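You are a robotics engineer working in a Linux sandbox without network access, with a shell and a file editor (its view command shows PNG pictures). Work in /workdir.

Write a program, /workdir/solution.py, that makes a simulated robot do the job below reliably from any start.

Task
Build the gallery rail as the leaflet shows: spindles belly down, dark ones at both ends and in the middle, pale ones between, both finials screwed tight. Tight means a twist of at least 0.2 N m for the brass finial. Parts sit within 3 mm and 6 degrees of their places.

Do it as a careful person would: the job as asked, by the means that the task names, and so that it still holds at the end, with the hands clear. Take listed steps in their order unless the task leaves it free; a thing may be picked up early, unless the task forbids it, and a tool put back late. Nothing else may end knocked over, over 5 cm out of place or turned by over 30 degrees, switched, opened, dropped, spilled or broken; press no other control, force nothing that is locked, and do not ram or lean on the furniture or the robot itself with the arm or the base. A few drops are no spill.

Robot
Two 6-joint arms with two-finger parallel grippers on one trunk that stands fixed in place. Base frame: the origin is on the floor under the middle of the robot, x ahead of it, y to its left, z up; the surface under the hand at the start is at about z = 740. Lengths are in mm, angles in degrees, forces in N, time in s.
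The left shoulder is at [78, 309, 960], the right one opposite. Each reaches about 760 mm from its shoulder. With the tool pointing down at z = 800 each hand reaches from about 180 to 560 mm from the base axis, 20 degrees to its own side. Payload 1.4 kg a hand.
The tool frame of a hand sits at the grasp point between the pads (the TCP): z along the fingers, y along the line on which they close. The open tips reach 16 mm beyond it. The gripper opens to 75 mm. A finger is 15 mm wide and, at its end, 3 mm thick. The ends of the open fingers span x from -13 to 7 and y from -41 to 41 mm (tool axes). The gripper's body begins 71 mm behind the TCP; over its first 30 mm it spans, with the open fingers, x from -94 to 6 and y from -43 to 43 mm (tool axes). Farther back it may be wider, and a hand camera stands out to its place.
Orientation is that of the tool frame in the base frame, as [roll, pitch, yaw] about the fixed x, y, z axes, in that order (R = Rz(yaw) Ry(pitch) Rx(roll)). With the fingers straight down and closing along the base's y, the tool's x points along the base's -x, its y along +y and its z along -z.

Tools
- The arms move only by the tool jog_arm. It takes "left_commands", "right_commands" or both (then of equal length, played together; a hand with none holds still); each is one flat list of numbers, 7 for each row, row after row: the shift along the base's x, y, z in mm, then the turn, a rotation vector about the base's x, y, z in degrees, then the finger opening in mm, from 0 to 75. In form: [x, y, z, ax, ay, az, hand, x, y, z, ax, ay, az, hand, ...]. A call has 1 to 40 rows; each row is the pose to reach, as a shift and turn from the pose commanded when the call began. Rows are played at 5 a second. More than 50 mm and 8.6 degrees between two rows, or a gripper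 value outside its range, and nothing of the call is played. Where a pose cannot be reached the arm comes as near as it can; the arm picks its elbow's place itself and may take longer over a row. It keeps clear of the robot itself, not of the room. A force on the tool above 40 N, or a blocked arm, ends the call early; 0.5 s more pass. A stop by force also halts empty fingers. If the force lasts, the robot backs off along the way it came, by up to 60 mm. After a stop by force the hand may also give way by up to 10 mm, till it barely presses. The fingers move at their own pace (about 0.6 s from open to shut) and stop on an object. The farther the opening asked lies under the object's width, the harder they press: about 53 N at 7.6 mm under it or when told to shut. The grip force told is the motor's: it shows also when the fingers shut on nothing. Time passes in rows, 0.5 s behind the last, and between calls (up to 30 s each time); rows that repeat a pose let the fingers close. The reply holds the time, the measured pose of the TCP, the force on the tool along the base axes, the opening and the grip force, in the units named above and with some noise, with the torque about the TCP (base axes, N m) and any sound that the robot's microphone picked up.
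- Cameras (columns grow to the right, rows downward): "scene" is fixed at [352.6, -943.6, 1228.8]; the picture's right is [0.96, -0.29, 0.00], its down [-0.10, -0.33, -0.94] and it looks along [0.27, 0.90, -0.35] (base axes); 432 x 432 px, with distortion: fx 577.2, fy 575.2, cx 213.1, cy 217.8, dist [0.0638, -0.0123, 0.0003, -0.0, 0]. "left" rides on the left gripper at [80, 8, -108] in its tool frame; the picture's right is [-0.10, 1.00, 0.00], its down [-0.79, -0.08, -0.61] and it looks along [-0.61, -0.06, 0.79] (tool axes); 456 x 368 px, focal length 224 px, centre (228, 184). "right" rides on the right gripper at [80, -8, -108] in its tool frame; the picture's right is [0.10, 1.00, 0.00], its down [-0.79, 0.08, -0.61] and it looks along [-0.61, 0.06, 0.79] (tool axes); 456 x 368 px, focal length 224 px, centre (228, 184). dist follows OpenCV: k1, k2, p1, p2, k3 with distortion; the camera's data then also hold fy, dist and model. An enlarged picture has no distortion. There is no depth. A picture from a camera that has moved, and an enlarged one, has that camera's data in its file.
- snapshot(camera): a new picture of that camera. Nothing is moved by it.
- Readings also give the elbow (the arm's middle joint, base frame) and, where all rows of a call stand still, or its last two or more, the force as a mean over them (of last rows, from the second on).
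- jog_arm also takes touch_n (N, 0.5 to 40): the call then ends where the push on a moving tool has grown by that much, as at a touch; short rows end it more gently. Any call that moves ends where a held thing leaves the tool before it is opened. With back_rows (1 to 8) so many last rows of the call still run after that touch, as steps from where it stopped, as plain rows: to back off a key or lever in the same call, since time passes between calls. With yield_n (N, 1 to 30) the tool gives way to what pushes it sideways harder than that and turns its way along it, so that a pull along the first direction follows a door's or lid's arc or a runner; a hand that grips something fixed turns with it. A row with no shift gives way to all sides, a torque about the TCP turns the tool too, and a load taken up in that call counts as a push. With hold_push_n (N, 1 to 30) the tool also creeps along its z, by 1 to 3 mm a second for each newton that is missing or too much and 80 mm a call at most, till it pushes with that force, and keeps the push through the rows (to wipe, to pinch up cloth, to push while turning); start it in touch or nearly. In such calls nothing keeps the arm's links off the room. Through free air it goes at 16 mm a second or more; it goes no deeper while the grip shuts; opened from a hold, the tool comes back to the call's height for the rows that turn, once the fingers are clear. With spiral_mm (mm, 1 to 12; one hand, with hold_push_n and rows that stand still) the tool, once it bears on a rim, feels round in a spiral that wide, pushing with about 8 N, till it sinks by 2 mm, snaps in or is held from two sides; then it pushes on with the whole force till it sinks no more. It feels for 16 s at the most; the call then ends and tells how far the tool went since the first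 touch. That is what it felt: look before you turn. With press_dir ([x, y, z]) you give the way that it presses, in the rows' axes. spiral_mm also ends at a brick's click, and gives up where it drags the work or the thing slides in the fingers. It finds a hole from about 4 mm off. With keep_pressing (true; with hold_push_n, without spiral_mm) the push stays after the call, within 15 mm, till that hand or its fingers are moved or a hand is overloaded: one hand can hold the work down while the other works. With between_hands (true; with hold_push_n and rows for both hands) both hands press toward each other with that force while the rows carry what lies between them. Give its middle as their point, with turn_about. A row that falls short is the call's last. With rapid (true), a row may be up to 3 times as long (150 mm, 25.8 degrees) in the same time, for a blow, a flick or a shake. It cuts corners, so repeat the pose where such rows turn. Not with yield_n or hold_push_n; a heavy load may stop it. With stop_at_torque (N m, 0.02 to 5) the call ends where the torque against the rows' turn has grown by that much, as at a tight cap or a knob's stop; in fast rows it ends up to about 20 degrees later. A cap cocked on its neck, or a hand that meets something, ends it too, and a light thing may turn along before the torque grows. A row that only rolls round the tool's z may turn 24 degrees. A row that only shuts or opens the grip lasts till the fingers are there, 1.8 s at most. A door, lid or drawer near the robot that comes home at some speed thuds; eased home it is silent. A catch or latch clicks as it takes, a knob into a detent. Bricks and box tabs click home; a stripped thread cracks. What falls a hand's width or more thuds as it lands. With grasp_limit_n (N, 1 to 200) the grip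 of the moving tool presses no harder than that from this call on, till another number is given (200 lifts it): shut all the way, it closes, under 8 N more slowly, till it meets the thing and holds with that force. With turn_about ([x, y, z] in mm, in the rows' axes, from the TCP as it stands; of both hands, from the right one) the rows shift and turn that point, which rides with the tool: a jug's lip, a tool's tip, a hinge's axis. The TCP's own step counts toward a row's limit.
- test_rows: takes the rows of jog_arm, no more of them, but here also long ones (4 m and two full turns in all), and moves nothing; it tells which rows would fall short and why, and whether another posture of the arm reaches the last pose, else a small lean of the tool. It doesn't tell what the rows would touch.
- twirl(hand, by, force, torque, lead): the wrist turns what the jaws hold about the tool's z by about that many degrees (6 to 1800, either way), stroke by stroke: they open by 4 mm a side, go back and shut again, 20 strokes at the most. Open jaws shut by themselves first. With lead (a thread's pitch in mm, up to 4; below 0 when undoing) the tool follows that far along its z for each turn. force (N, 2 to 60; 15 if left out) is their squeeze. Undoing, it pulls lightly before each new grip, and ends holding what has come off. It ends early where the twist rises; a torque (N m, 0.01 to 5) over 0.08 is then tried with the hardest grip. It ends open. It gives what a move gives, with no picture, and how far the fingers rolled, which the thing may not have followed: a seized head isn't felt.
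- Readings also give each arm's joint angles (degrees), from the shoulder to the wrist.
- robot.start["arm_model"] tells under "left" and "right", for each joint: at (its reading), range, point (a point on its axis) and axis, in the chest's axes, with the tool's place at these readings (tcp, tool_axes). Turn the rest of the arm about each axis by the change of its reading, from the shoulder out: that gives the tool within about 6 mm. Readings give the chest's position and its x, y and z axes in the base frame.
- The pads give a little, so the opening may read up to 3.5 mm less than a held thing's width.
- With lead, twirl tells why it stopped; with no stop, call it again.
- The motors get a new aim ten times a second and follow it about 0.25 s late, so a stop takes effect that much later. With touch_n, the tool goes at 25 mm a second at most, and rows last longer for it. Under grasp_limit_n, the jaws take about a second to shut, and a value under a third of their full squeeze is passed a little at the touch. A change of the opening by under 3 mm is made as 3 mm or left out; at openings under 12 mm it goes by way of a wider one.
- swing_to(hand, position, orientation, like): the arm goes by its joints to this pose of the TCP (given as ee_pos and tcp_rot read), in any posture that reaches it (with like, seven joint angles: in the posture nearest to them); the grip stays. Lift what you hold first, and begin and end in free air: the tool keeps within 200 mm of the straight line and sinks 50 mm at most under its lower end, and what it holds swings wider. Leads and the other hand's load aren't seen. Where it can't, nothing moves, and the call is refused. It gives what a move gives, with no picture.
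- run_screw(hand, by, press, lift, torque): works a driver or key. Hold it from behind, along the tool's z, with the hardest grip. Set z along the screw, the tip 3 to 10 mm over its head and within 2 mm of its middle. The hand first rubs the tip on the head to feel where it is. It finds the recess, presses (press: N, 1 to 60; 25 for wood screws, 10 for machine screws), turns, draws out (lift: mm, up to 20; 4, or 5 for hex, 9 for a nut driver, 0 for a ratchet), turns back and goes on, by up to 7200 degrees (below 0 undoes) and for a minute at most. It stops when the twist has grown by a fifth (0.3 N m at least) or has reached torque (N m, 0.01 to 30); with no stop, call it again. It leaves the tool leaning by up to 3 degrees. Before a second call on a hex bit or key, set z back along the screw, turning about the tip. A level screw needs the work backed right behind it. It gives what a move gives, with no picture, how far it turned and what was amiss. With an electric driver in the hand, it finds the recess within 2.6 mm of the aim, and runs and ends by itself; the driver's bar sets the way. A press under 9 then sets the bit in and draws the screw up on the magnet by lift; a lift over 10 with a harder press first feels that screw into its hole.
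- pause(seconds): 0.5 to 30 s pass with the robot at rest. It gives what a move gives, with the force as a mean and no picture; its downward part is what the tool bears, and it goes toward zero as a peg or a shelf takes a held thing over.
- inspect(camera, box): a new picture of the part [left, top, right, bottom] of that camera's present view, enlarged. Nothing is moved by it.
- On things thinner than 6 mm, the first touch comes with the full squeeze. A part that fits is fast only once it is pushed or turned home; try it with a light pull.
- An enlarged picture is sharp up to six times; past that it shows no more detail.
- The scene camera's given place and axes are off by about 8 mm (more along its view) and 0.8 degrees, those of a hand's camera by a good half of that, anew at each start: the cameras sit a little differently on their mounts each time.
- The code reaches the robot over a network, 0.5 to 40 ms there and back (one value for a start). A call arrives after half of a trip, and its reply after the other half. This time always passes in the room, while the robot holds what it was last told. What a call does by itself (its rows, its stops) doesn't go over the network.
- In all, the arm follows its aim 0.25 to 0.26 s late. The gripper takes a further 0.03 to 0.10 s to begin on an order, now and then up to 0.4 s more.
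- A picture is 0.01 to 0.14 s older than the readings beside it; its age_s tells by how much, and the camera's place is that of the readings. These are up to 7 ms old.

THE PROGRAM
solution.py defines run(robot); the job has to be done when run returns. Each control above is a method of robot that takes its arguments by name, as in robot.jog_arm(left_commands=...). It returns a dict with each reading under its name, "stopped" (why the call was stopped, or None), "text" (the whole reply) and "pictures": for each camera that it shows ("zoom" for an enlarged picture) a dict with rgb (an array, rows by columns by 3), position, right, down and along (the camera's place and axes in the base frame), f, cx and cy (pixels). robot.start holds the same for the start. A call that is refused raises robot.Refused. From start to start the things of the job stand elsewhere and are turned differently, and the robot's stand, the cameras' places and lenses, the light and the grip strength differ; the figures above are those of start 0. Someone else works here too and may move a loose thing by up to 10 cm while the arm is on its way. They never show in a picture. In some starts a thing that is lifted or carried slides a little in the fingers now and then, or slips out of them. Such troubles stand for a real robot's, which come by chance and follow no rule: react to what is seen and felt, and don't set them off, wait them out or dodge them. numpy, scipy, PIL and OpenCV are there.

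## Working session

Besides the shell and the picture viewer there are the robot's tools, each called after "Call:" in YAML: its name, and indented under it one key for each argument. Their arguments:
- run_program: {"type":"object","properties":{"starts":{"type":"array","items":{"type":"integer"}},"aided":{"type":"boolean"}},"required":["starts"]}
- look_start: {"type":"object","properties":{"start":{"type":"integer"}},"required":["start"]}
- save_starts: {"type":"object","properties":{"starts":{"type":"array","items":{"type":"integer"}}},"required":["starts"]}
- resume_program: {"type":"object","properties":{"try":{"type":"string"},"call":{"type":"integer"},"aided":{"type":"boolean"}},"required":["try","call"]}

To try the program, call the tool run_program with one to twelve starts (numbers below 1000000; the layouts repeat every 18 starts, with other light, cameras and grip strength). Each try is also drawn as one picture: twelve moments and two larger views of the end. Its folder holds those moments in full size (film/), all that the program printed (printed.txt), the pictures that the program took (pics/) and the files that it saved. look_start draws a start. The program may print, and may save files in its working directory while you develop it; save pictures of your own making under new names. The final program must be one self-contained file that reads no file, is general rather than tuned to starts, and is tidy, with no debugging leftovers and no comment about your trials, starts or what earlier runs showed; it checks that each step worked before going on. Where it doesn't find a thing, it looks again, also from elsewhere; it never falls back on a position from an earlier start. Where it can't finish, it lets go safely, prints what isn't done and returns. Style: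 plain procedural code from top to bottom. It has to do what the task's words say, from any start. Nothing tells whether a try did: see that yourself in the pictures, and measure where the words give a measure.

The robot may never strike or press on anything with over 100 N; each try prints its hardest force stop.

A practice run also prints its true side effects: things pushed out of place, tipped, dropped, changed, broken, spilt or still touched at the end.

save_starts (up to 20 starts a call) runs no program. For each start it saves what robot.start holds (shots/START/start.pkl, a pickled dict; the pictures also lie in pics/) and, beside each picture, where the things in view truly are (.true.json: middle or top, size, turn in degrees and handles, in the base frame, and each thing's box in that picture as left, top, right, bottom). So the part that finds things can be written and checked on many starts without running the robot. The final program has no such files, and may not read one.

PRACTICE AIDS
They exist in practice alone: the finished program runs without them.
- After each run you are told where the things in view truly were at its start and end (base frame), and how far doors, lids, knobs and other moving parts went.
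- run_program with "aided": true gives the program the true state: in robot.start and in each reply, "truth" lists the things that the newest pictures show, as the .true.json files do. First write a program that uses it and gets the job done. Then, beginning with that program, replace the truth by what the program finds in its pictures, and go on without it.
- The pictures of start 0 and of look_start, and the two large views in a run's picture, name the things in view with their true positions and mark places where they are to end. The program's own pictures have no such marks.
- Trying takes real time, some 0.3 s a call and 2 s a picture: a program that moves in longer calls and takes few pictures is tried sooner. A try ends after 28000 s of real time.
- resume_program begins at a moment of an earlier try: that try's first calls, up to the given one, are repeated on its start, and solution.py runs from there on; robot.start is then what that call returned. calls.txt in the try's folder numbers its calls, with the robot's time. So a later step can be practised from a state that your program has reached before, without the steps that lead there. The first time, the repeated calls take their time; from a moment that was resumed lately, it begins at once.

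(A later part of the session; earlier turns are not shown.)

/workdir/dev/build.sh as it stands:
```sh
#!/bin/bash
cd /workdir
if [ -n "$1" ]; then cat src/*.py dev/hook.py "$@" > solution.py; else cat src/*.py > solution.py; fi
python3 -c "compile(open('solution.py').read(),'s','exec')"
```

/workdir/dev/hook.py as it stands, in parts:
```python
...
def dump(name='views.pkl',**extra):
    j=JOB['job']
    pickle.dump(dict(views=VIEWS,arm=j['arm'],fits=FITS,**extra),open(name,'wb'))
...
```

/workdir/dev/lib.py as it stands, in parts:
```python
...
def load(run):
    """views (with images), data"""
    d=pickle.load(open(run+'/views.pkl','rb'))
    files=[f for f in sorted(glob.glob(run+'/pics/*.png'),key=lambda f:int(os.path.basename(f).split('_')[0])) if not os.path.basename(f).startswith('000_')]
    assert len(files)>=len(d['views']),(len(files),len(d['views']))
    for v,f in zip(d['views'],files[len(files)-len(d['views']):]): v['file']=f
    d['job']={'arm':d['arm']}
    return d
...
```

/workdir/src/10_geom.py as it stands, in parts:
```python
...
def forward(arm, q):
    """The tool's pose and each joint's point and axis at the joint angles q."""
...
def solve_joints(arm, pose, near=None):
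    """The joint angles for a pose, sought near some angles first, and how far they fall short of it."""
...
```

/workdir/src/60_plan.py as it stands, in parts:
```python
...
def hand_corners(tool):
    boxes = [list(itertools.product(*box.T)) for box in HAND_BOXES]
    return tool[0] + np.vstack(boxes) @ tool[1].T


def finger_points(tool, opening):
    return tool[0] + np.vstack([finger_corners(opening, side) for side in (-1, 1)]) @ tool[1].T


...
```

```bash
cd /workdir && dev/build.sh && cat > dev/r7.py <<'EOF'
exec(open('dev/lib.py').read())
import re
arm,out=pickle.load(open('runs/039_start0/body.pkl','rb'))
D=[]
for key,poses,t in out:
    if 'REFUSED' in t: continue
    m=re.search(r'row ([\d, ]+) \(',t); bad=set(map(int,m.group(1).split(','))) if m else set()
    seen_bad=False
    for i,p in enumerate(poses):
        q,miss=solve_joints(arm,p); lo,hi=arm['range'].T
        room=min((q-lo).min(),(hi-q).min()) if miss<.3 else -1
        if room<=1: continue
        isbad=i+1 in bad
        if isbad and i>0 and i in bad: continue   # only first bad after OK
        if isbad and i==0: continue
        if not isbad and bad and i+1>max(bad) and min(bad)>1: continue
        D.append((key,p,q,isbad,t))
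print(len(D),sum(d[3] for d in D))
pickle.dump((arm,D),open('out/bodyD.pkl','wb'))
print(arm['points'],arm['range'])
print(out[0][2][:600]); print(out[100][2][:600])
for key,p,q,b,t in D:
    if b:
        c=hand_corners(p); pts=forward(arm,q)[1]
        r=lambda x:np.linalg.norm((x-arm['points'][0])[...,:2],axis=-1)
        print(key,p[0].round(0),q.round(0),'minr %.0f z%.0f'%(r(c).min(),c[r(c).argmin(),2]),'minx',c[c[:,0].argmin()].round(0),'wr',pts[3].round(0))
EOF
python3 dev/r7.py | head -150
```

```text
2622 129
[[  59.8  300.   919.2]
 [  77.8  308.7  960.1]
 [ 101.2  320.2 1222.8]
 [ 326.7  430.2 1248.7]
 [ 363.   448.  1175.2]
 [ 327.6  431.4 1139.4]] [[-148.  173.]
 [ -88.  118.]
 [   2.  175.]
 [ -88.   88.]
 [   2.  178.]
 [-118.  118.]]
left hand would fall short: row 1, 2, 3, 4, 5, 6, 7, 8, 9, 10, 11, 12, 13, 14, 15, 16 (row 1: the arm would meet the robot's body; short by 229.0 mm and 59.0 degrees; no clear posture reaches the last pose from here)
left hand would fall short: row 5, 6, 7, 8, 9, 10, 11, 12, 13, 14, 15, 16 (row 5: the arm would meet the robot's body; short by 14.0 mm and 0.0 degrees; no clear posture reaches the last pose from here)
(760, -70, 40, -40) [169.  -1. 760.] [58. 70. 66. 81. 72. 22.] minr 291 z895 minx [142. -13. 895.] wr [ 314. -108.  919.]
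(760, -70, 40, 0) [197. -76. 760.] [66. 49. 86. 45. 90. 36.] minr 311 z910 minx [ 98. -47. 910.] wr [ 235.  -98. 1000.]
(760, -70, 80, -40) [149.  56. 760.] [ 44.  47. 114.  45.  59.  47.] minr 209 z813 minx [127.  76. 895.] wr [311.  57. 926.]
(760, -70, 80, 0) [176. -19. 760.] [ 63.  35. 114.  32.  90.  73.] minr 278 z865 minx [ 73. -13. 910.] wr [ 219.  -12. 1000.]
(760, -35, -80, -40) [240. 174. 760.] [ 65.  44. 123.  41. 120. -43.] minr 171 z813 minx [106.   4. 864.] wr [196.  15. 924.]
(760, -35, -80, 0) [256. 162. 760.] [ 45.  20. 140.  21.  90. -70.] minr 178 z865 minx [160. 103. 865.] wr [ 238.  122. 1000.]
(760, -35, -80, 25) [240. 174. 760.] [ 27.  13. 148.  17.  65. -88.] minr 155 z813 minx [159. 147. 856.] wr [ 252.  202. 1003.]
(760, -35, -80, 50) [224. 185. 760.] [   7.   25.  145.   31.   43. -117.] minr 136 z900 minx [162. 200. 872.] wr [291. 272. 970.]
(760, -35, -40, -40) [207. 197. 760.] [ 52.  49. 114.  55. 104. -18.] minr 151 z895 minx [156. 148. 813.] wr [271.  25. 918.]
(760, -35, -40, 0) [224. 185. 760.] [ 42.  17. 144.  19.  90. -33.] minr 117 z910 minx [162. 177. 865.] wr [ 235.  143. 1000.]
(760, -35, -40, 25) [224. 185. 760.] [ 29.   4. 162.  -4.  72. -44.] minr 96 z951 minx [150. 267. 951.] wr [ 196.  226. 1000.]
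(760, -35, 0, -40) [174. 220. 760.] [ 35.  47. 120.  53.  90.  -0.] minr 125 z895 minx [146. 210. 895.] wr [329. 112. 916.]
(760, -35, 0, 0) [191. 208. 760.] [ 35.  12. 151.  17.  90.  -0.] minr 65 z910 minx [ 95. 246. 910.] wr [ 227.  183. 1000.]
(760, -35, 0, 25) [273. 151. 760.] [ 35.  13. 153. -10.  90.  -0.] minr 109 z854 minx [133. 220. 854.] wr [222. 186. 996.]
(760, -35, 40, 0) [174. 220. 760.] [ 26.   8. 158.  15.  90.  31.] minr 66 z910 minx [ 73. 235. 910.] wr [ 218.  224. 1000.]
(760, -35, 40, 25) [306. 128. 760.] [ 39.  20. 139.   2. 107.  41.] minr 185 z854 minx [150. 138. 854.] wr [257. 140. 999.]
(760, -35, 40, 50) [289. 139. 760.] [ 52.  20. 159. -32. 130.  45.] minr 137 z892 minx [109. 148. 780.] wr [166. 162. 963.]
(760, -35, 80, -40) [174. 220. 760.] [ -5.  39. 139.  35.  66.  33.] minr 96 z813 minx [145. 224. 895.] wr [314. 323. 921.]
(760, -35, 80, 0) [207. 197. 760.] [ 22.  10. 154.  16.  90.  67.] minr 118 z865 minx [120. 143. 910.] wr [ 238.  228. 1000.]
(760, -35, 80, 25) [273. 151. 760.] [ 42.  20. 139.  20. 115.  86.] minr 194 z852 minx [147.  59. 854.] wr [ 250.  131. 1003.]
(760, -35, 80, 50) [256. 162. 760.] [ 59.  28. 138.  30. 138. 111.] minr 175 z794 minx [101.  78. 892.] wr [197.  75. 972.]
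(760, 0, -80, -40) [200. 300. 760.] [ 40.  39. 139.  35. 114. -33.] minr 96 z813 minx [145. 256. 813.] wr [255. 136. 921.]
(760, 0, -80, 0) [220. 300. 760.] [ 14.   7. 158.  15.  90. -66.] minr 98 z865 minx [157. 297. 865.] wr [ 227.  257. 1000.]
(760, 0, -80, 25) [220. 300. 760.] [-11.   3. 161.  16.  65. -91.] minr 96 z813 minx [150. 340. 852.] wr [ 215.  330. 1003.]
(760, 0, -40, -40) [180. 300. 760.] [ 22.  43. 130.  46. 102. -14.] minr 91 z895 minx [151. 293. 895.] wr [330. 193. 917.]
(760, 0, -40, 0) [200. 300. 760.] [  9.   8. 157.  15.  90. -31.] minr 66 z910 minx [108. 346. 910.] wr [ 233.  272. 1000.]
(760, 0, -40, 25) [260. 300. 760.] [ -6.   4. 162.  -4.  72. -44.] minr 96 z951 minx [126. 381. 854.] wr [ 214.  317. 1000.]
(760, 0, 0, 0) [200. 300. 760.] [  0.   9. 156.  15.  90.  -0.] minr 47 z910 minx [100. 276. 910.] wr [ 244.  300. 1000.]
(760, 0, 0, 25) [300. 300. 760.] [  0.   9. 157. -12.  90.  -0.] minr 89 z854 minx [146. 276. 854.] wr [238. 300. 996.]
(760, 0, 40, -40) [180. 300. 760.] [-22.  43. 130.  46.  78.  14.] minr 91 z895 minx [151. 307. 895.] wr [330. 407. 917.]
(760, 0, 40, 0) [200. 300. 760.] [ -9.   8. 158.  15.  90.  31.] minr 66 z910 minx [108. 254. 910.] wr [ 233.  328. 1000.]
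(760, 0, 40, 25) [280. 300. 760.] [  6.   8. 158.  -4. 108.  43.] minr 115 z951 minx [146. 219. 854.] wr [ 234.  283. 1000.]
(760, 0, 80, -40) [200. 300. 760.] [-40.  39. 139.  35.  66.  33.] minr 96 z813 minx [145. 344. 813.] wr [255. 464. 921.]
(760, 0, 80, 0) [220. 300. 760.] [-14.   7. 158.  15.  90.  66.] minr 98 z865 minx [157. 303. 865.] wr [ 227.  343. 1000.]
(760, 0, 80, 25) [220. 300. 760.] [ 11.   3. 161.  16. 115.  91.] minr 96 z813 minx [150. 260. 852.] wr [ 215.  270. 1003.]
(760, 35, -80, -40) [174. 380. 760.] [  5.  39. 139.  35. 114. -33.] minr 96 z813 minx [145. 376. 895.] wr [314. 277. 921.]
(760, 35, -80, 0) [207. 403. 760.] [-22.  11. 154.  16.  90. -67.] minr 118 z865 minx [120. 457. 910.] wr [ 238.  372. 1000.]
(760, 35, -80, 25) [224. 415. 760.] [-44.  10. 153.  16.  65. -89.] minr 135 z813 minx [ 98. 507. 854.] wr [ 202.  436. 1003.]
(760, 35, -80, 50) [240. 426. 760.] [ -61.   26.  141.   30.   42. -114.] minr 155 z794 minx [ 85. 511. 892.] wr [181. 516. 971.]
(760, 35, -40, 0) [174. 380. 760.] [-26.   8. 157.  15.  90. -31.] minr 66 z910 minx [ 73. 365. 910.] wr [ 218.  376. 1000.]
(760, 35, -40, 25) [240. 426. 760.] [-41.   8. 158.  -4.  72. -43.] minr 115 z951 minx [ 84. 416. 854.] wr [ 192.  414. 1000.]
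(760, 35, -40, 50) [240. 426. 760.] [-59.  15. 171. -33.  47. -53.] minr 91 z892 minx [ 59. 418. 780.] wr [124. 405. 966.]
(760, 35, 0, -40) [158. 369. 760.] [-35.  45. 125.  50.  90.  -0.] minr 105 z895 minx [130. 378. 895.] wr [312. 477. 916.]
(760, 35, 0, 0) [191. 392. 760.] [-35.  12. 151.  17.  90.  -0.] minr 65 z910 minx [ 95. 354. 910.] wr [ 227.  417. 1000.]
(760, 35, 0, 25) [289. 461. 760.] [-35.  16. 148.  -9.  90.  -0.] minr 128 z854 minx [149. 392. 854.] wr [239. 425. 996.]
(760, 35, 40, -40) [191. 392. 760.] [-54.  47. 120.  52.  76.  17.] minr 131 z895 minx [140. 440. 813.] wr [254. 564. 917.]
(760, 35, 40, 0) [207. 403. 760.] [-43.  14. 148.  17.  90.  32.] minr 99 z910 minx [145. 412. 865.] wr [ 219.  446. 1000.]
(760, 35, 40, 25) [224. 415. 760.] [-29.   4. 162.  -4. 108.  44.] minr 96 z951 minx [150. 333. 951.] wr [ 196.  374. 1000.]
(760, 35, 80, -40) [224. 415. 760.] [-67.  42. 128.  39.  61.  41.] minr 151 z813 minx [ 89. 584. 864.] wr [179. 575. 924.]
(760, 35, 80, 0) [224. 415. 760.] [-47.  14. 149.  17.  90.  68.] minr 138 z865 minx [128. 474. 865.] wr [ 205.  454. 1000.]
(760, 35, 80, 25) [224. 415. 760.] [-26.  10. 153.  16. 115.  89.] minr 135 z813 minx [143. 442. 856.] wr [ 236.  387. 1003.]
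(760, 35, 80, 50) [224. 415. 760.] [ -7.  25. 145.  31. 137. 117.] minr 136 z900 minx [162. 400. 872.] wr [291. 328. 970.]
(870, -70, -80, 0) [183. -38. 870.] [ 77.  26.  99.  56.  90. -73.] minr 298 z975 minx [ 71. -32. 975.] wr [ 145.  -60. 1110.]
(870, -70, -80, 25) [190. -57. 870.] [ 65.  26.  98.  54.  65. -84.] minr 313 z962 minx [108. -33. 966.] wr [ 215.  -39. 1113.]
(870, -70, -80, 50) [190. -57. 870.] [ 55.  30.  98.  58.  40. -98.] minr 313 z904 minx [148. -10. 982.] wr [ 280.  -14. 1084.]
(870, -70, -40, 75) [176. -19. 870.] [ 47.  11. 157. -47.  31. -27.] minr 176 z918 minx [130.  35. 977.] wr [184. 167. 993.]
(870, -70, -40, 75) [149.  56. 870.] [ 37.  -6. 169. -30.  22. -41.] minr 118 z918 minx [103. 110. 977.] wr [ 156.  228. 1006.]
(870, -70, -40, 75) [121. 131. 870.] [  14.   -8.  163.   45.   16. -111.] minr 64 z889 minx [ 75. 185. 977.] wr [ 197.  265. 1025.]
(870, -70, 0, 25) [197. -76. 870.] [ 70.  19. 108.  27.  90.  -0.] minr 247 z964 minx [ 116.   -1. 1061.] wr [ 175.  -18. 1106.]
(870, -70, 0, 50) [197. -76. 870.] [ 70.   7. 137. -14.  90.  -0.] minr 222 z890 minx [  92.   67. 1002.] wr [ 143.   71. 1058.]
(870, -70, 40, 0) [183. -38. 870.] [66. 31. 91. 58. 90. 36.] minr 272 z1020 minx [  84.   -9. 1020.] wr [ 221.  -60. 1110.]
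(870, -70, 40, 25) [183. -38. 870.] [ 73.  14. 115.  32. 107.  41.] minr 240 z964 minx [ 38.  18. 964.] wr [ 150.   -0. 1109.]
(870, -70, 40, 50) [176. -19. 870.] [ 84.   2. 139.   4. 128.  41.] minr 191 z1002 minx [   4.   22. 1002.] wr [  85.   73. 1071.]
(870, -70, 80, -40) [176. -19. 870.] [49. 42. 90. 71. 56. 52.] minr 288 z923 minx [ 155.    1. 1005.] wr [ 334.  -17. 1037.]
(870, -70, 80, 0) [176. -19. 870.] [ 63.  22. 104.  54.  90.  73.] minr 278 z975 minx [  73.  -13. 1020.] wr [ 219.  -12. 1110.]
(870, -70, 80, 25) [169.  -1. 870.] [ 75.  14. 114.  50. 115.  85.] minr 253 z962 minx [ 13.  -4. 964.] wr [ 138.   -3. 1113.]
(870, -70, 80, 50) [162.  18. 870.] [ 89.  17. 118.  56. 139. 104.] minr 233 z904 minx [-18.  11. 890.] wr [  65.  -13. 1083.]
(870, -35, -80, -40) [256. 162. 870.] [ 63.  27. 117.  64. 121. -45.] minr 190 z923 minx [122.  -7. 974.] wr [ 212.    5. 1035.]
(870, -35, -80, 0) [191. 208. 870.] [ 49. -17. 145.  52.  90. -66.] minr 98 z975 minx [ 95. 149. 975.] wr [ 172.  168. 1110.]
(870, -35, -80, 25) [191. 208. 870.] [ 24. -21. 147.  55.  65. -91.] minr 96 z923 minx [110. 181. 966.] wr [ 204.  235. 1113.]
(870, -35, -40, -40) [191. 208. 870.] [ 54.  27. 118.  73. 104. -17.] minr 131 z1005 minx [140. 160. 923.] wr [ 254.   36. 1027.]
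(870, -35, -40, 0) [191. 208. 870.] [ 43. -11. 141.  51.  90. -32.] minr 82 z1020 minx [129. 200. 975.] wr [ 202.  166. 1110.]
(870, -35, -40, 25) [191. 208. 870.] [ 27. -34. 153.  43.  72. -45.] minr 58 z1061 minx [ 117.  290. 1061.] wr [ 163.  248. 1110.]
(870, -35, -40, 50) [191. 208. 870.] [ -2. -41. 163.  44.  42. -70.] minr 55 z931 minx [  99.  359. 1002.] wr [ 146.  303. 1082.]
(870, -35, 0, -40) [191. 208. 870.] [ 35.  31. 113.  76.  90.  -0.] minr 145 z1005 minx [ 163.  199. 1005.] wr [ 345.  100. 1026.]
(870, -35, 0, 0) [191. 208. 870.] [ 35.  -9. 139.  50.  90.  -0.] minr 65 z1020 minx [  95.  246. 1020.] wr [ 227.  183. 1110.]
(870, -35, 0, 25) [224. 185. 870.] [ 35. -26. 151.  30.  90.  -0.] minr 52 z964 minx [ 84. 254. 964.] wr [ 173.  221. 1106.]
(870, -35, 0, 50) [224. 185. 870.] [ 35. -58. 171.  17.  90.  -0.] minr 32 z890 minx [  56.  242. 1002.] wr [  96.  275. 1058.]
(870, -35, 40, -40) [174. 220. 870.] [ 15.  24. 124.  71.  77.  16.] minr 111 z1005 minx [ 155.  242. 1005.] wr [ 359.  220. 1027.]
(870, -35, 40, 0) [158. 231. 870.] [ 25. -22. 148.  54.  90.  30.] minr 54 z1020 minx [  56.  246. 1020.] wr [ 202.  235. 1110.]
(870, -35, 40, 25) [158. 231. 870.] [ 46. -47. 158.  53. 109.  49.] minr 28 z1061 minx [  3. 242. 964.] wr [ 113.  243. 1110.]
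(870, -35, 40, 50) [224. 185. 870.] [ 62. -32. 161.  27. 135.  57.] minr 80 z1002 minx [ 43. 194. 890.] wr [ 110.  204. 1078.]
(870, -35, 40, 75) [306. 128. 870.] [ 62.   3. 164. -43. 153.  32.] minr 144 z918 minx [ 92. 159. 918.] wr [129. 169. 998.]
(870, -35, 80, -40) [191. 208. 870.] [ -2.  16. 133.  62.  64.  36.] minr 114 z923 minx [ 162.  213. 1005.] wr [ 329.  309. 1032.]
(870, -35, 80, 0) [191. 208. 870.] [ 21. -17. 145.  52.  90.  66.] minr 98 z975 minx [ 103.  154. 1020.] wr [ 222.  239. 1110.]
(870, -35, 80, 25) [191. 208. 870.] [ 46. -21. 147.  55. 115.  91.] minr 96 z923 minx [ 65. 116. 964.] wr [ 170.  186. 1113.]
(870, 0, -80, -40) [200. 300. 870.] [ 40.  14. 137.  62. 114. -33.] minr 96 z923 minx [145. 256. 923.] wr [ 255.  136. 1031.]
(870, 0, -80, 0) [200. 300. 870.] [ 16. -22. 148.  54.  90. -64.] minr 78 z975 minx [137. 297. 975.] wr [ 207.  257. 1110.]
(870, 0, -80, 25) [200. 300. 870.] [-13. -27. 150.  58.  65. -93.] minr 76 z923 minx [130. 340. 962.] wr [ 196.  330. 1113.]
(870, 0, -40, -40) [180. 300. 870.] [ 22.  21. 128.  69. 102. -14.] minr 91 z1005 minx [ 151.  293. 1005.] wr [ 330.  193. 1027.]
(870, 0, -40, 0) [180. 300. 870.] [ 10. -22. 148.  54.  90. -30.] minr 54 z1020 minx [  88.  346. 1020.] wr [ 213.  272. 1110.]
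(870, 0, -40, 25) [180. 300. 870.] [-11. -47. 157.  53.  71. -49.] minr 28 z1061 minx [ 46. 381. 964.] wr [ 136.  315. 1110.]
(870, 0, -40, 50) [180. 300. 870.] [-55. -42. 162.  66.  40. -98.] minr 16 z931 minx [  18.  371. 1002.] wr [ 109.  370. 1084.]
(870, 0, -40, 75) [280. 300. 870.] [-42. -16. 170.  -0.  17. -62.] minr 93 z1016 minx [ 87. 397. 918.] wr [ 141.  374. 1022.]
(870, 0, 0, 0) [220. 300. 870.] [  0.  -9. 139.  50.  90.  -0.] minr 65 z1020 minx [ 120.  276. 1020.] wr [ 264.  300. 1110.]
(870, 0, 0, 25) [260. 300. 870.] [  0. -26. 151.  30.  90.  -0.] minr 52 z964 minx [106. 276. 964.] wr [ 198.  300. 1106.]
(870, 0, 0, 50) [240. 300. 870.] [  0. -70. 172.  28.  90.  -0.] minr 24 z890 minx [ 61. 276. 890.] wr [  84.  300. 1058.]
(870, 0, 40, -40) [180. 300. 870.] [-22.  21. 128.  69.  78.  14.] minr 91 z1005 minx [ 151.  307. 1005.] wr [ 330.  407. 1027.]
(870, 0, 40, 0) [180. 300. 870.] [-10. -22. 148.  54.  90.  30.] minr 54 z1020 minx [  88.  254. 1020.] wr [ 213.  328. 1110.]
(870, 0, 40, 25) [180. 300. 870.] [ 11. -47. 158.  53. 109.  49.] minr 28 z1061 minx [ 46. 219. 964.] wr [ 136.  284. 1110.]
(870, 0, 40, 50) [220. 300. 870.] [ 37. -41. 163.  44. 138.  71.] minr 55 z931 minx [  58.  229. 1002.] wr [ 129.  248. 1082.]
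(870, 0, 40, 75) [280. 300. 870.] [ 42. -16. 170.  -0. 163.  62.] minr 93 z1016 minx [ 87. 203. 918.] wr [ 141.  226. 1022.]
(870, 0, 80, -40) [200. 300. 870.] [-40.  14. 137.  62.  66.  33.] minr 96 z923 minx [145. 344. 923.] wr [ 255.  464. 1031.]
(870, 0, 80, 0) [200. 300. 870.] [-16. -22. 148.  54.  90.  64.] minr 78 z975 minx [137. 303. 975.] wr [ 207.  343. 1110.]
(870, 0, 80, 25) [200. 300. 870.] [ 13. -27. 150.  58. 115.  93.] minr 76 z923 minx [130. 260. 962.] wr [ 196.  270. 1113.]
(870, 35, -80, -40) [191. 392. 870.] [  2.  16. 133.  62. 116. -36.] minr 114 z923 minx [ 162.  387. 1005.] wr [ 329.  291. 1032.]
(870, 35, -80, 0) [191. 392. 870.] [-21. -17. 145.  52.  90. -66.] minr 98 z975 minx [ 103.  446. 1020.] wr [ 222.  361. 1110.]
(870, 35, -80, 25) [174. 380. 870.] [-48. -27. 150.  58.  65. -93.] minr 76 z923 minx [ 49. 472. 964.] wr [ 154.  403. 1113.]
(870, 35, -40, -40) [174. 380. 870.] [-15.  24. 124.  71. 103. -16.] minr 111 z1005 minx [ 155.  358. 1005.] wr [ 359.  380. 1027.]
(870, 35, -40, 0) [158. 369. 870.] [-25. -22. 148.  54.  90. -30.] minr 54 z1020 minx [  56.  354. 1020.] wr [ 202.  365. 1110.]
(870, 35, -40, 25) [158. 369. 870.] [-46. -47. 157.  53.  71. -49.] minr 28 z1061 minx [  3. 358. 964.] wr [ 114.  356. 1110.]
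(870, 35, -40, 50) [191. 392. 870.] [-72. -41. 163.  44.  42. -70.] minr 55 z931 minx [ 10. 383. 890.] wr [  86.  382. 1082.]
(870, 35, -40, 75) [224. 415. 870.] [-83. -16. 167.  22.  15. -83.] minr 83 z889 minx [ 10. 383. 918.] wr [  74.  419. 1029.]
(870, 35, 0, -40) [191. 392. 870.] [-35.  31. 113.  76.  90.  -0.] minr 145 z1005 minx [ 163.  401. 1005.] wr [ 345.  500. 1026.]
(870, 35, 0, 0) [191. 392. 870.] [-35.  -9. 139.  50.  90.  -0.] minr 65 z1020 minx [  95.  354. 1020.] wr [ 227.  417. 1110.]
(870, 35, 0, 25) [224. 415. 870.] [-35. -26. 151.  30.  90.  -0.] minr 52 z964 minx [ 84. 346. 964.] wr [ 173.  379. 1106.]
(870, 35, 0, 50) [240. 426. 870.] [-35. -48. 170.   8.  90.  -0.] minr 47 z890 minx [  72.  370. 1002.] wr [ 112.  337. 1058.]
(870, 35, 40, -40) [191. 392. 870.] [-54.  27. 119.  73.  76.  17.] minr 131 z1005 minx [140. 440. 923.] wr [ 254.  564. 1027.]
(870, 35, 40, 0) [191. 392. 870.] [-43. -11. 141.  51.  90.  32.] minr 82 z1020 minx [129. 400. 975.] wr [ 202.  434. 1110.]
(870, 35, 40, 25) [191. 392. 870.] [-27. -34. 154.  43. 108.  45.] minr 58 z1061 minx [ 117.  310. 1061.] wr [ 163.  352. 1110.]
(870, 35, 40, 50) [191. 392. 870.] [  2. -41. 163.  44. 138.  71.] minr 55 z931 minx [  99.  241. 1002.] wr [ 146.  297. 1082.]
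(870, 35, 40, 75) [207. 403. 870.] [ 21.  -8. 163.  45. 164. 111.] minr 64 z889 minx [105. 214. 918.] wr [ 192.  250. 1025.]
(870, 35, 80, -40) [207. 403. 870.] [-69.  19. 130.  62.  63.  38.] minr 132 z923 minx [ 73. 573. 974.] wr [ 161.  565. 1033.]
(870, 35, 80, 0) [191. 392. 870.] [-49. -17. 145.  52.  90.  66.] minr 98 z975 minx [ 95. 451. 975.] wr [ 172.  432. 1110.]
(870, 35, 80, 25) [191. 392. 870.] [-24. -21. 147.  55. 115.  91.] minr 96 z923 minx [110. 419. 966.] wr [ 204.  364. 1113.]
(980, -70, 0, 50) [135.  93. 980.] [ 70. -51. 145.  36.  90.  -0.] minr 47 z1000 minx [  30.  236. 1112.] wr [  82.  240. 1168.]
(980, -35, 0, 50) [240. 174. 980.] [ 35. -51. 145.  36.  90.  -0.] minr 47 z1000 minx [  72.  230. 1112.] wr [ 112.  263. 1168.]
(980, 0, 0, 50) [280. 300. 980.] [  0. -51. 145.  36.  90.  -0.] minr 47 z1000 minx [ 101.  276. 1000.] wr [ 124.  300. 1168.]
(980, 35, 0, 50) [240. 426. 980.] [-35. -51. 145.  36.  90.  -0.] minr 47 z1000 minx [  72.  370. 1112.] wr [ 112.  337. 1168.]
```

```bash
cd /workdir && cat > dev/r8.py <<'EOF'
exec(open('dev/lib.py').read())
arm,D=pickle.load(open('out/bodyD.pkl','rb'))
def dist(p):
    c=np.vstack([hand_corners(p),finger_points(p,40)]); c=c[c[:,2]<1030]
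    if not len(c): return 300
    return np.hypot(c[:,0]-60,np.maximum(0,np.abs(c[:,1])-300)).min()
X=np.array([(dist(p),q[2],b,p[0][2],q[0]) for key,p,q,b,t in D])
for lim in (90,100,110,120,130,140,150):
  for e in (145,150,175):
    rej=(X[:,0]<lim)|(X[:,1]>e)
    print(lim,e,'bad passed',int((X[:,2]>0)[~rej].sum()),'good rejected',int((X[:,2]==0)[rej].sum()),'at z760',int(((X[:,2]==0)&(X[:,3]<800))[rej].sum()),'of',int(((X[:,2]==0)&(X[:,3]<800)).sum()))
for (key,p,q,b,t),x in zip(D,X):
    if b and x[0]>105: print(key,p[0].round(),q.round(),x[0].round())
EOF
python3 dev/r8.py
```

```text
90 145 bad passed 26 good rejected 766 at z760 117 of 669
90 150 bad passed 33 good rejected 704 at z760 91 of 669
90 175 bad passed 44 good rejected 549 at z760 37 of 669
100 145 bad passed 13 good rejected 829 at z760 125 of 669
100 150 bad passed 17 good rejected 775 at z760 102 of 669
100 175 bad passed 21 good rejected 638 at z760 52 of 669
110 145 bad passed 8 good rejected 893 at z760 139 of 669
110 150 bad passed 11 good rejected 845 at z760 116 of 669
110 175 bad passed 15 good rejected 732 at z760 76 of 669
120 145 bad passed 6 good rejected 977 at z760 162 of 669
120 150 bad passed 9 good rejected 929 at z760 139 of 669
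120 175 bad passed 11 good rejected 836 at z760 106 of 669
130 145 bad passed 6 good rejected 1030 at z760 176 of 669
130 150 bad passed 8 good rejected 988 at z760 156 of 669
130 175 bad passed 10 good rejected 919 at z760 132 of 669
140 145 bad passed 3 good rejected 1116 at z760 197 of 669
140 150 bad passed 3 good rejected 1080 at z760 182 of 669
140 175 bad passed 3 good rejected 1030 at z760 167 of 669
150 145 bad passed 2 good rejected 1175 at z760 215 of 669
150 150 bad passed 2 good rejected 1147 at z760 204 of 669
150 175 bad passed 2 good rejected 1107 at z760 191 of 669
(760, 35, -80, 0) [207. 403. 760.] [-22.  11. 154.  16.  90. -67.] 117.0
(760, 35, -80, 25) [224. 415. 760.] [-44.  10. 153.  16.  65. -89.] 135.0
(760, 35, -80, 50) [240. 426. 760.] [ -61.   26.  141.   30.   42. -114.] 155.0
(760, 35, -40, 25) [240. 426. 760.] [-41.   8. 158.  -4.  72. -43.] 115.0
(760, 35, 0, -40) [158. 369. 760.] [-35.  45. 125.  50.  90.  -0.] 105.0
(760, 35, 0, 25) [289. 461. 760.] [-35.  16. 148.  -9.  90.  -0.] 128.0
(760, 35, 40, -40) [191. 392. 760.] [-54.  47. 120.  52.  76.  17.] 131.0
(760, 35, 80, -40) [224. 415. 760.] [-67.  42. 128.  39.  61.  41.] 151.0
(760, 35, 80, 0) [224. 415. 760.] [-47.  14. 149.  17.  90.  68.] 137.0
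(760, 35, 80, 25) [224. 415. 760.] [-26.  10. 153.  16. 115.  89.] 135.0
(760, 35, 80, 50) [224. 415. 760.] [ -7.  25. 145.  31. 137. 117.] 136.0
(870, 35, -80, -40) [191. 392. 870.] [  2.  16. 133.  62. 116. -36.] 113.0
(870, 35, -40, -40) [174. 380. 870.] [-15.  24. 124.  71. 103. -16.] 111.0
(870, 35, 0, -40) [191. 392. 870.] [-35.  31. 113.  76.  90.  -0.] 144.0
(870, 35, 40, -40) [191. 392. 870.] [-54.  27. 119.  73.  76.  17.] 131.0
(870, 35, 80, -40) [207. 403. 870.] [-69.  19. 130.  62.  63.  38.] 132.0
```

```bash
cd /workdir && cat > dev/r8.py <<'EOF'
exec(open('dev/lib.py').read())
arm,D=pickle.load(open('out/bodyD.pkl','rb'))
C=[hand_corners(p) for key,p,q,b,t in D]; B=np.array([d[3] for d in D]); Q=np.array([d[2] for d in D]); Z=np.array([d[1][0][2] for d in D])
res=[]
for X0,Y0,Z0 in itertools.product((60,90,120,140),(300,340,380,420),(880,920,960,1000,1100)):
    d=np.array([np.linalg.norm(np.maximum(0,np.c_[c[:,0]-X0,np.abs(c[:,1])-Y0,c[:,2]-Z0]),axis=1).min() for c in C])
    for e in (150,175):
        m=B&(Z<900)&(Q[:,2]<=e)
        lim=np.sort(d[m])[-1]+1
        rej=(d<lim)|(Q[:,2]>e)
        res.append((int((~B&(Z<800))[rej].sum()),int((~B&(Z<900))[rej].sum()),X0,Y0,Z0,e,round(lim)))
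for r in sorted(res)[:12]: print(r)
print((~B&(Z<800)).sum(),(~B&(Z<900)).sum())
EOF
python3 dev/r8.py; grep -h "> take" runs/03[4-7]*/out.txt | sed 's/.*take (//' | awk -F'[][]' '{print $2, $3}' | sort -n | head -12
```

```text
(89, 330, 90, 420, 1000, 175, 74)
(89, 330, 90, 420, 1100, 175, 74)
(89, 331, 60, 420, 1000, 175, 104)
(89, 331, 60, 420, 1100, 175, 104)
(108, 372, 90, 380, 1000, 175, 82)
(108, 372, 90, 380, 1100, 175, 82)
(110, 377, 60, 380, 1000, 175, 112)
(110, 377, 60, 380, 1100, 175, 112)
(112, 378, 120, 380, 1000, 175, 57)
(112, 378, 120, 380, 1100, 175, 57)
(113, 380, 140, 420, 1000, 175, 32)
(113, 382, 140, 420, 1100, 175, 32)
669 1501
233.8  -1.4 796.   yaw 60 pitch 15', '->', '
234.5   3.5 796.   yaw 60 pitch 15', '->', '
235.2   0.5 796.   yaw -60 pitch 15', '->', '
235.5  -1.  796.   yaw -60 pitch 15', '->', '
235.8 -99.2 796.   yaw 45 pitch 15', '->', '
294.  -75.3 796.   yaw -60 pitch 15', '->', '
304.5 290.9 796.   yaw 0 pitch 15', '->', '
322.  459.8 796.   yaw 30 pitch 15', '->', '
 325.5 -460.   796.   yaw -30 pitch 15', '->', '
 328.7 -506.1  796.   yaw -30 pitch 15', '->', '
329.4 462.5 758.9  yaw 30 pitch -20', '->', '
 329.8 -462.5  759.   yaw -30 pitch -15', '->', '
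```

```bash
cd /workdir && grep -h "creep .* False" runs/03[0-8]*/out.txt | awk '{print $4,$5,$6,$7,$(NF-2),$(NF-1),$NF}' | cut -c1-160 | head -40; grep -c "creep" runs/036*/out.txt; sed -n 1,241p src/20_edges.py
```

```text
v622] creep 1.5 False 0.9,-0.2,83.7 lag 15.7
v160] creep -2.5 False 1.0,-0.4,-1.5 lag 12.1
v164] creep -2.5 False -0.5,-0.1,-6.5 lag 6.1
v158] creep -2.5 False 1.0,0.4,0.0 lag 10.8
v78] creep 1.5 False 1.6,0.8,83.6 lag 16.3
v82] creep 1.5 False 1.1,0.9,83.5 lag 11.3
v174] creep -2.5 False 0.2,0.9,0.6 lag 9.7
v178] creep -2.5 False 0.4,0.9,0.4 lag 11.1
v182] creep -2.5 False 0.4,0.3,0.3 lag 11.1
v186] creep -2.5 False 0.8,1.1,0.3 lag 11.4
v2] creep 1.5 False -1.9,2.7,33.9 lag 0.0
v32] creep 2 False 3.1,-2.0,78.3 lag 0.0
v62] creep 2 False -3.2,3.3,77.2 lag 0.0
v151] creep 2 False -3.4,3.8,77.2 lag 0.0
v239] creep 2 False -3.0,3.0,76.9 lag 0.0
v269] creep 2 False 1.5,-0.8,77.0 lag 0.0
v299] creep 2 False -4.0,3.5,77.4 lag 0.0
v329] creep 2 False -4.0,4.0,77.3 lag 0.0
runs/036_start37/out.txt:59
runs/036_start41/out.txt:53
runs/036_start44/out.txt:62
runs/036_start48/out.txt:70
runs/036_start51/out.txt:56
runs/036_start52/out.txt:54
# ---------------------------------------------------------------- outlines and edge fitting

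def project(view, points):
    """Pixel places of points, and their depths."""
    local = (points - view["camera"][0]) @ view["camera"][1]
    depth = np.maximum(local[..., 2:], 1.0)
    return local[..., :2] / depth * view["f"] + view["centre"], depth[..., 0]


def on_plane(view, pixels, height):
    """Where the rays through these pixels meet a level plane."""
    rays = np.c_[(pixels - view["centre"]) / view["f"], np.ones(len(pixels))] @ view["camera"][1].T
    return view["camera"][0] + rays * ((height - view["camera"][0][2]) / np.minimum(rays[:, 2], -1e-3))[:, None]


def sample(image, pixels):
    """Bilinear values of an image at pixel places; zero outside it."""
    flat = pixels.reshape(-1, 2).astype(np.float32)
    grid = np.pad(flat, ((0, -len(flat) % 256 or 256), (0, 0))).reshape(-1, 256, 2)
    values = cv2.remap(image, grid, None, cv2.INTER_LINEAR)
    return values.reshape(-1, *image.shape[2:])[:len(flat)].reshape(*pixels.shape[:-1], *image.shape[2:])


def finger_corners(gap, side):
    return np.array([[x, side * (gap / 2 + y), z] for z, thick, reach in FINGER
                     for x, y in ((6, 0), (6, thick), (-reach, 0), (-reach, 0.6 * thick))])


def free_mask(view):
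    """1 where the picture isn't covered by the gripper itself, or by the other one if that is beside it."""
    if "free" not in view:
        mask = np.ones(view["rgb"].shape[:2], np.uint8)
        for tool, opening in [(view["tool"], view["gap"])] + view.get("beside", []):
            pieces = [np.array(list(itertools.product((-94, 9), (-64, 64), (-130, -61))), float)]
            for side in (-1, 1):
                corners = finger_corners(opening, side)
                pieces += [corners[i:i + 8] for i in range(0, len(corners) - 4, 4)]
            for piece in pieces:
                pixels = project(view, tool[0] + piece @ tool[1].T)[0]
                cv2.fillConvexPoly(mask, cv2.convexHull(np.clip(pixels, -9000, 9000).round().astype(np.int32)), 0)
        grow = 2 * int(1 + view["f"] / 250) + 1
        view["free"] = cv2.erode(mask, np.ones((grow, grow), np.uint8), borderValue=0).astype(np.float32)
    return view["free"]


def edge_tensor(view, blur):
    """Products of the colour gradients (xx, xy, yy), weighing hue more than shade."""
    if ("edges", blur) not in view:
        sharp, soft = (cv2.GaussianBlur(view["rgb"].astype(np.float32), (0, 0), size) for size in (blur, blur + 3))
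        mix = np.array([[1.6, 2, 1 / 3], [0, -2, 1 / 3], [-1.6, 0, 1 / 3]], np.float32)
        dx, dy = ((cv2.Scharr(sharp, -1, *way, scale=(blur + 0.5) / 32) / (soft + 20)) @ mix for way in ((1, 0), (0, 1)))
        view["edges", blur] = np.dstack([(dx * dx).sum(2), (dx * dy).sum(2), (dy * dy).sum(2)])
    return view["edges", blur]


def edge_response(view, blur, pixels, normals):
    """The strength of the edge across each normal, and how much (0 to 1) it looks like an outline."""
    xx, xy, yy = np.moveaxis(sample(edge_tensor(view, blur), pixels), -1, 0)
    nx, ny = normals[..., 0], normals[..., 1]
    across = np.maximum(xx * nx * nx + 2 * xy * nx * ny + yy * ny * ny, 0)
    return np.sqrt(across), across / (across + 5 * np.maximum(xx + yy - across, 0) + 0.03 ** 2)


def turned_outline(kind, eye):
    """Points and tangents of a turned part's outline, seen from eye; all in the part's own frame."""
    profile = np.array(PROFILE[kind], float)
    closed = np.vstack([[profile[0, 0], 0], profile, [profile[-1, 0], 0]])
    away, toward = np.hypot(eye[0], eye[1]) + 1e-6, np.arctan2(eye[1], eye[0])
    dh, dr = np.diff(closed, axis=0).T
    grazing = (closed[:-1, 1] * dh + dr * (eye[2] - closed[:-1, 0])) / (away * np.maximum(dh, 1e-6))
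    angles = np.arccos(np.clip(grazing, -1, 1))
    rows = []
    for i, (h, r) in enumerate(closed[:-1]):
        if abs(grazing[i]) < 1:
            count = max(1, int(np.hypot(dh[i], dr[i]) / 1.2))
            rows += [(h + t * dh[i], r + t * dr[i], angles[i], dh[i], dr[i], 0) for t in (np.arange(count) + 0.5) / count]
        if i and dh[i - 1] * dr[i] < dh[i] * dr[i - 1]:
            count = int(abs(angles[i] - angles[i - 1]) * r / 0.8 + 0.5)
            rows += [(h, r, angles[i - 1] + (k + 0.5) / count * (angles[i] - angles[i - 1]), 0, 0, 1) for k in range(count)]
    h, r, angle, up, out, around = np.tile(np.array(rows), (2, 1)).T
    angle = toward + angle * np.repeat([1, -1], len(rows))
    cos, sin = np.cos(angle), np.sin(angle)
    points = np.c_[r * cos, r * sin, h]
    tangents = unit(np.c_[out * cos - around * sin, out * sin + around * cos, up])
    seen = ~hidden_by_turned(kind, points, eye, -0.12)
    return points[seen], tangents[seen]


def hidden_by_turned(kind, points, eye, grow):
    """Whether a turned part, grown by some mm, lies between points and the eye (in the part's frame)."""
    heights, radii = np.array(PROFILE[kind], float).T
    rays = unit(eye - points)
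    nearest = np.clip(-(points[:, :2] * rays[:, :2]).sum(1) / ((rays[:, :2] ** 2).sum(1) + 1e-9), 0, 300)
    steps = np.maximum(nearest[:, None] + np.arange(-30, 40, 1.5), 0.7)
    path = points[:, None] + steps[..., None] * rays[:, None]
    radius = np.interp(path[..., 2], heights + 1e-6 * np.arange(len(heights)), radii + grow, -1, -1)
    return (np.hypot(path[..., 0], path[..., 1]) < radius).any(1)


def board_outline(kind, eye, raised):
    """Points and tangents of a board's top edges, its upright corners, the rims of its holes and, if raised, its lower edges."""
    length, width, height = BOARD[kind]
    corners = np.array([[1, 1, 0], [-1, 1, 0], [-1, -1, 0], [1, -1, 0]]) * [length / 2, width / 2, 0]
    lines, facing = [], []
    for a, b in zip(corners, np.roll(corners, -1, 0)):
        facing.append((eye - a) @ unit(a + b) > 0)
        lines += [(a + height * UP, b + height * UP)] * bool(facing[-1] or eye[2] > height + 15)
        lines += [(a, b)] * bool(facing[-1] and raised)
    lines += [(a, a + height * UP) for i, a in enumerate(corners) if facing[i] != facing[i - 1]]
    points, tangents = [], []
    for a, b in lines:
        size = np.linalg.norm(b - a)
        count = int(size / (4 if size > 100 else 2 if size > 20 else 1))
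        points.append(a + np.outer((np.arange(count) + 0.5) / count, b - a))
        tangents.append(np.tile(unit(b - a), (count, 1)))
    angle = np.linspace(0, 2 * np.pi, 20, endpoint=False)
    for place, radius in HOLES[kind]:
        if unit(eye - [place, 0, height])[2] > 0.2:
            points.append(np.c_[place + radius * np.cos(angle), radius * np.sin(angle), np.full(20, height)])
            tangents.append(np.c_[-np.sin(angle), np.cos(angle), np.zeros(20)])
    return np.vstack(points), np.vstack(tangents)


def fingertip_outline(side):
    """Points and tangents along the end of a fully open finger, in the tool's frame."""
    corners = np.array([[5, 44.1, -6], [5, 40.3, 15.5], [5, 38.0, 15.5], [5, 36.6, 10]]) * [1, side, 1]
    lines = [(a, b, (np.arange(n) + 1) / (n + 1)) for a, b, n in zip(corners, corners[1:], (24, 7, 6))]
    return (np.vstack([a + np.outer(t, b - a) for a, b, t in lines]),
            np.vstack([np.tile(unit(b - a), (len(t), 1)) for a, b, t in lines]))


def hidden_by(kind, pose, points, eye):
    """Whether a part at a pose lies between points and the eye."""
    points, eye = (points - pose[0]) @ pose[1], (eye - pose[0]) @ pose[1]
    if kind in PROFILE:
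        return hidden_by_turned(kind, points, eye, 1.0)
    length, width, height = BOARD[kind]
    ends = [(np.array(corner) - points) / (eye - points + 1e-9)
            for corner in ([-length / 2 - 1, -width / 2 - 1, 0], [length / 2 + 1, width / 2 + 1, height])]
    enter, leave = np.minimum(*ends).max(1), np.maximum(*ends).min(1)
    return (enter < leave) & (leave > 0.01) & (enter < 1)


def visible_outline(view, kind, pose, others):
    """The outline's points that the view shows, and the outline's normals there in the picture."""
    eye = view["camera"][0]
    if kind in (-1, 1):
        points, tangents = fingertip_outline(kind)
    elif kind in PROFILE:
        points, tangents = turned_outline(kind, (eye - pose[0]) @ pose[1])
    else:
        points, tangents = board_outline(kind, (eye - pose[0]) @ pose[1], pose[0][2] > TABLE + 30)
    points, tangents = pose[0] + points @ pose[1].T, tangents @ pose[1].T
    pixels, depth = project(view, points)
    seen = (depth > 20) & ((sample(free_mask(view), pixels) > 0.9) | (kind in (-1, 1)))
    for other, other_pose in others:
        if seen.any():
            seen[seen] = ~hidden_by(other, other_pose, points[seen], eye)
    along = unit(project(view, points + 0.1 * tangents)[0] - pixels)
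    return points[seen], np.c_[along[:, 1], -along[:, 0]][seen]


def slide(direction, spread, search=0):
    """A freedom of a fitted part: a shift, with its expected size and the range that is searched."""
    return {"shift": np.asarray(direction, float), "axis": ZERO, "about": ZERO, "spread": spread, "search": search}


def swivel(axis, about, spread, search=0):
    """A freedom of a fitted part: a turn about a point."""
    return {"shift": ZERO, "axis": np.asarray(axis, float), "about": about, "spread": spread, "search": search}


def displaced(pose, freedoms, amounts):
    for freedom, amount in zip(freedoms[::-1], amounts[::-1]):
        rotation = turn(freedom["axis"] * amount)
        pose = compose((freedom["shift"] * amount + freedom["about"] - rotation @ freedom["about"], rotation), pose)
    return pose


def motions(points, freedoms, amounts):
    """How each point moves for one unit of each freedom."""
    shift = sum(f["shift"] * a for f, a in zip(freedoms, amounts))
    return np.array([f["shift"] + np.radians(np.cross(f["axis"], points - f["about"] - shift)) for f in freedoms])


def search_outline(views, kind, pose, freedoms, others):
    """The amounts of the freedoms, out of a grid, at which the outline lies best on edges."""
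    none = np.zeros(len(freedoms))
    parts = [(view, *visible_outline(view, kind, pose, others)) for view in views]
    parts = [(view, points[::1 + len(points) // 150], normals[::1 + len(points) // 150])
             for view, points, normals in parts if len(points) > 3]
    if not parts:
        return none
    rates = np.max([np.linalg.norm(project(view, points + motions(points, freedoms, none))[0]
                                   - project(view, points)[0], axis=2).mean(1) for view, points, _ in parts], axis=0)
    ranges = np.array([f["search"] for f in freedoms], float)
    step = 2.5
    while np.prod(2 * np.ceil(ranges * rates / step) + 1) > 6000:
        step *= 1.2
    grid = np.array(list(itertools.product(*[np.linspace(-r, r, 2 * int(np.ceil(r * rate / step)) + 1)
                                             for r, rate in zip(ranges, rates)])))
    score = 0
    for view, points, normals in parts:
        pixels = project(view, points + np.tensordot(grid, motions(points, freedoms, none), 1))[0]
        score = score + edge_response(view, max(1.5, round(step / 2)), pixels, normals)[1].sum(1)
    return grid[np.argmax(score * (1 - 0.04 * ((grid / (ranges + 1e-9)) ** 2).sum(1)))]


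def edge_offsets(view, pixels, normals, reach):
    """For each outline point the way to the best edge along its normal, and that edge's quality."""
    offsets = np.arange(-reach, reach + 0.1, 0.5)
    strength, quality = edge_response(view, 1.0, pixels[:, None] + offsets[:, None] * normals[:, None], normals[:, None])
    peak = (strength[:, 1:-1] >= strength[:, :-2]) & (strength[:, 1:-1] > strength[:, 2:])
    merit = peak * (quality * np.sqrt(strength) * np.exp(-0.5 * (offsets / (0.7 * reach)) ** 2))[:, 1:-1]
    rows, best = np.arange(len(pixels)), merit.argmax(1) + 1
    low, mid, high = (strength[rows, np.clip(best + k, 0, len(offsets) - 1)] for k in (-2, 0, 2))
    between = np.clip(0.5 * (low - high) / np.minimum(low - 2 * mid + high, -1e-9), -0.5, 0.5)
    return offsets[best] + between, quality[rows, best] * (merit.max(1) > 0)


def fit_outline(views, kind, pose, freedoms, others=()):
    """Fits a part to the views' edges. Gives its pose, the share of its outline found, and the points found."""
    amounts = search_outline(views, kind, pose, freedoms, others)
    prior = np.diag([f["spread"] ** -2.0 for f in freedoms])
    found = total = 0
    for reach in (7, 5, 4, 3, 3, 2.5, 2.5):
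        normal, right, found, total = prior.copy(), -prior @ amounts, 0, 0
        for view in views:
            points, normals = visible_outline(view, kind, displaced(pose, freedoms, amounts), others)
            if len(points):
                pixels = project(view, points)[0]
                offsets, quality = edge_offsets(view, pixels, normals, reach)
                rates = ((project(view, points + 0.01 * motions(points, freedoms, amounts))[0] - pixels) * normals).sum(2) * 100
                weights = quality / (1 + (offsets / (0.3 * reach)) ** 2) ** 2
                normal += (rates * weights) @ rates.T
                right += (rates * weights) @ offsets
                found, total = found + ((quality > 0.4) & (np.abs(offsets) < 1.5)).sum(), total + len(points)
        amounts = amounts + np.linalg.solve(normal, right)
    return displaced(pose, freedoms, amounts), found / max(total, 1), found
```

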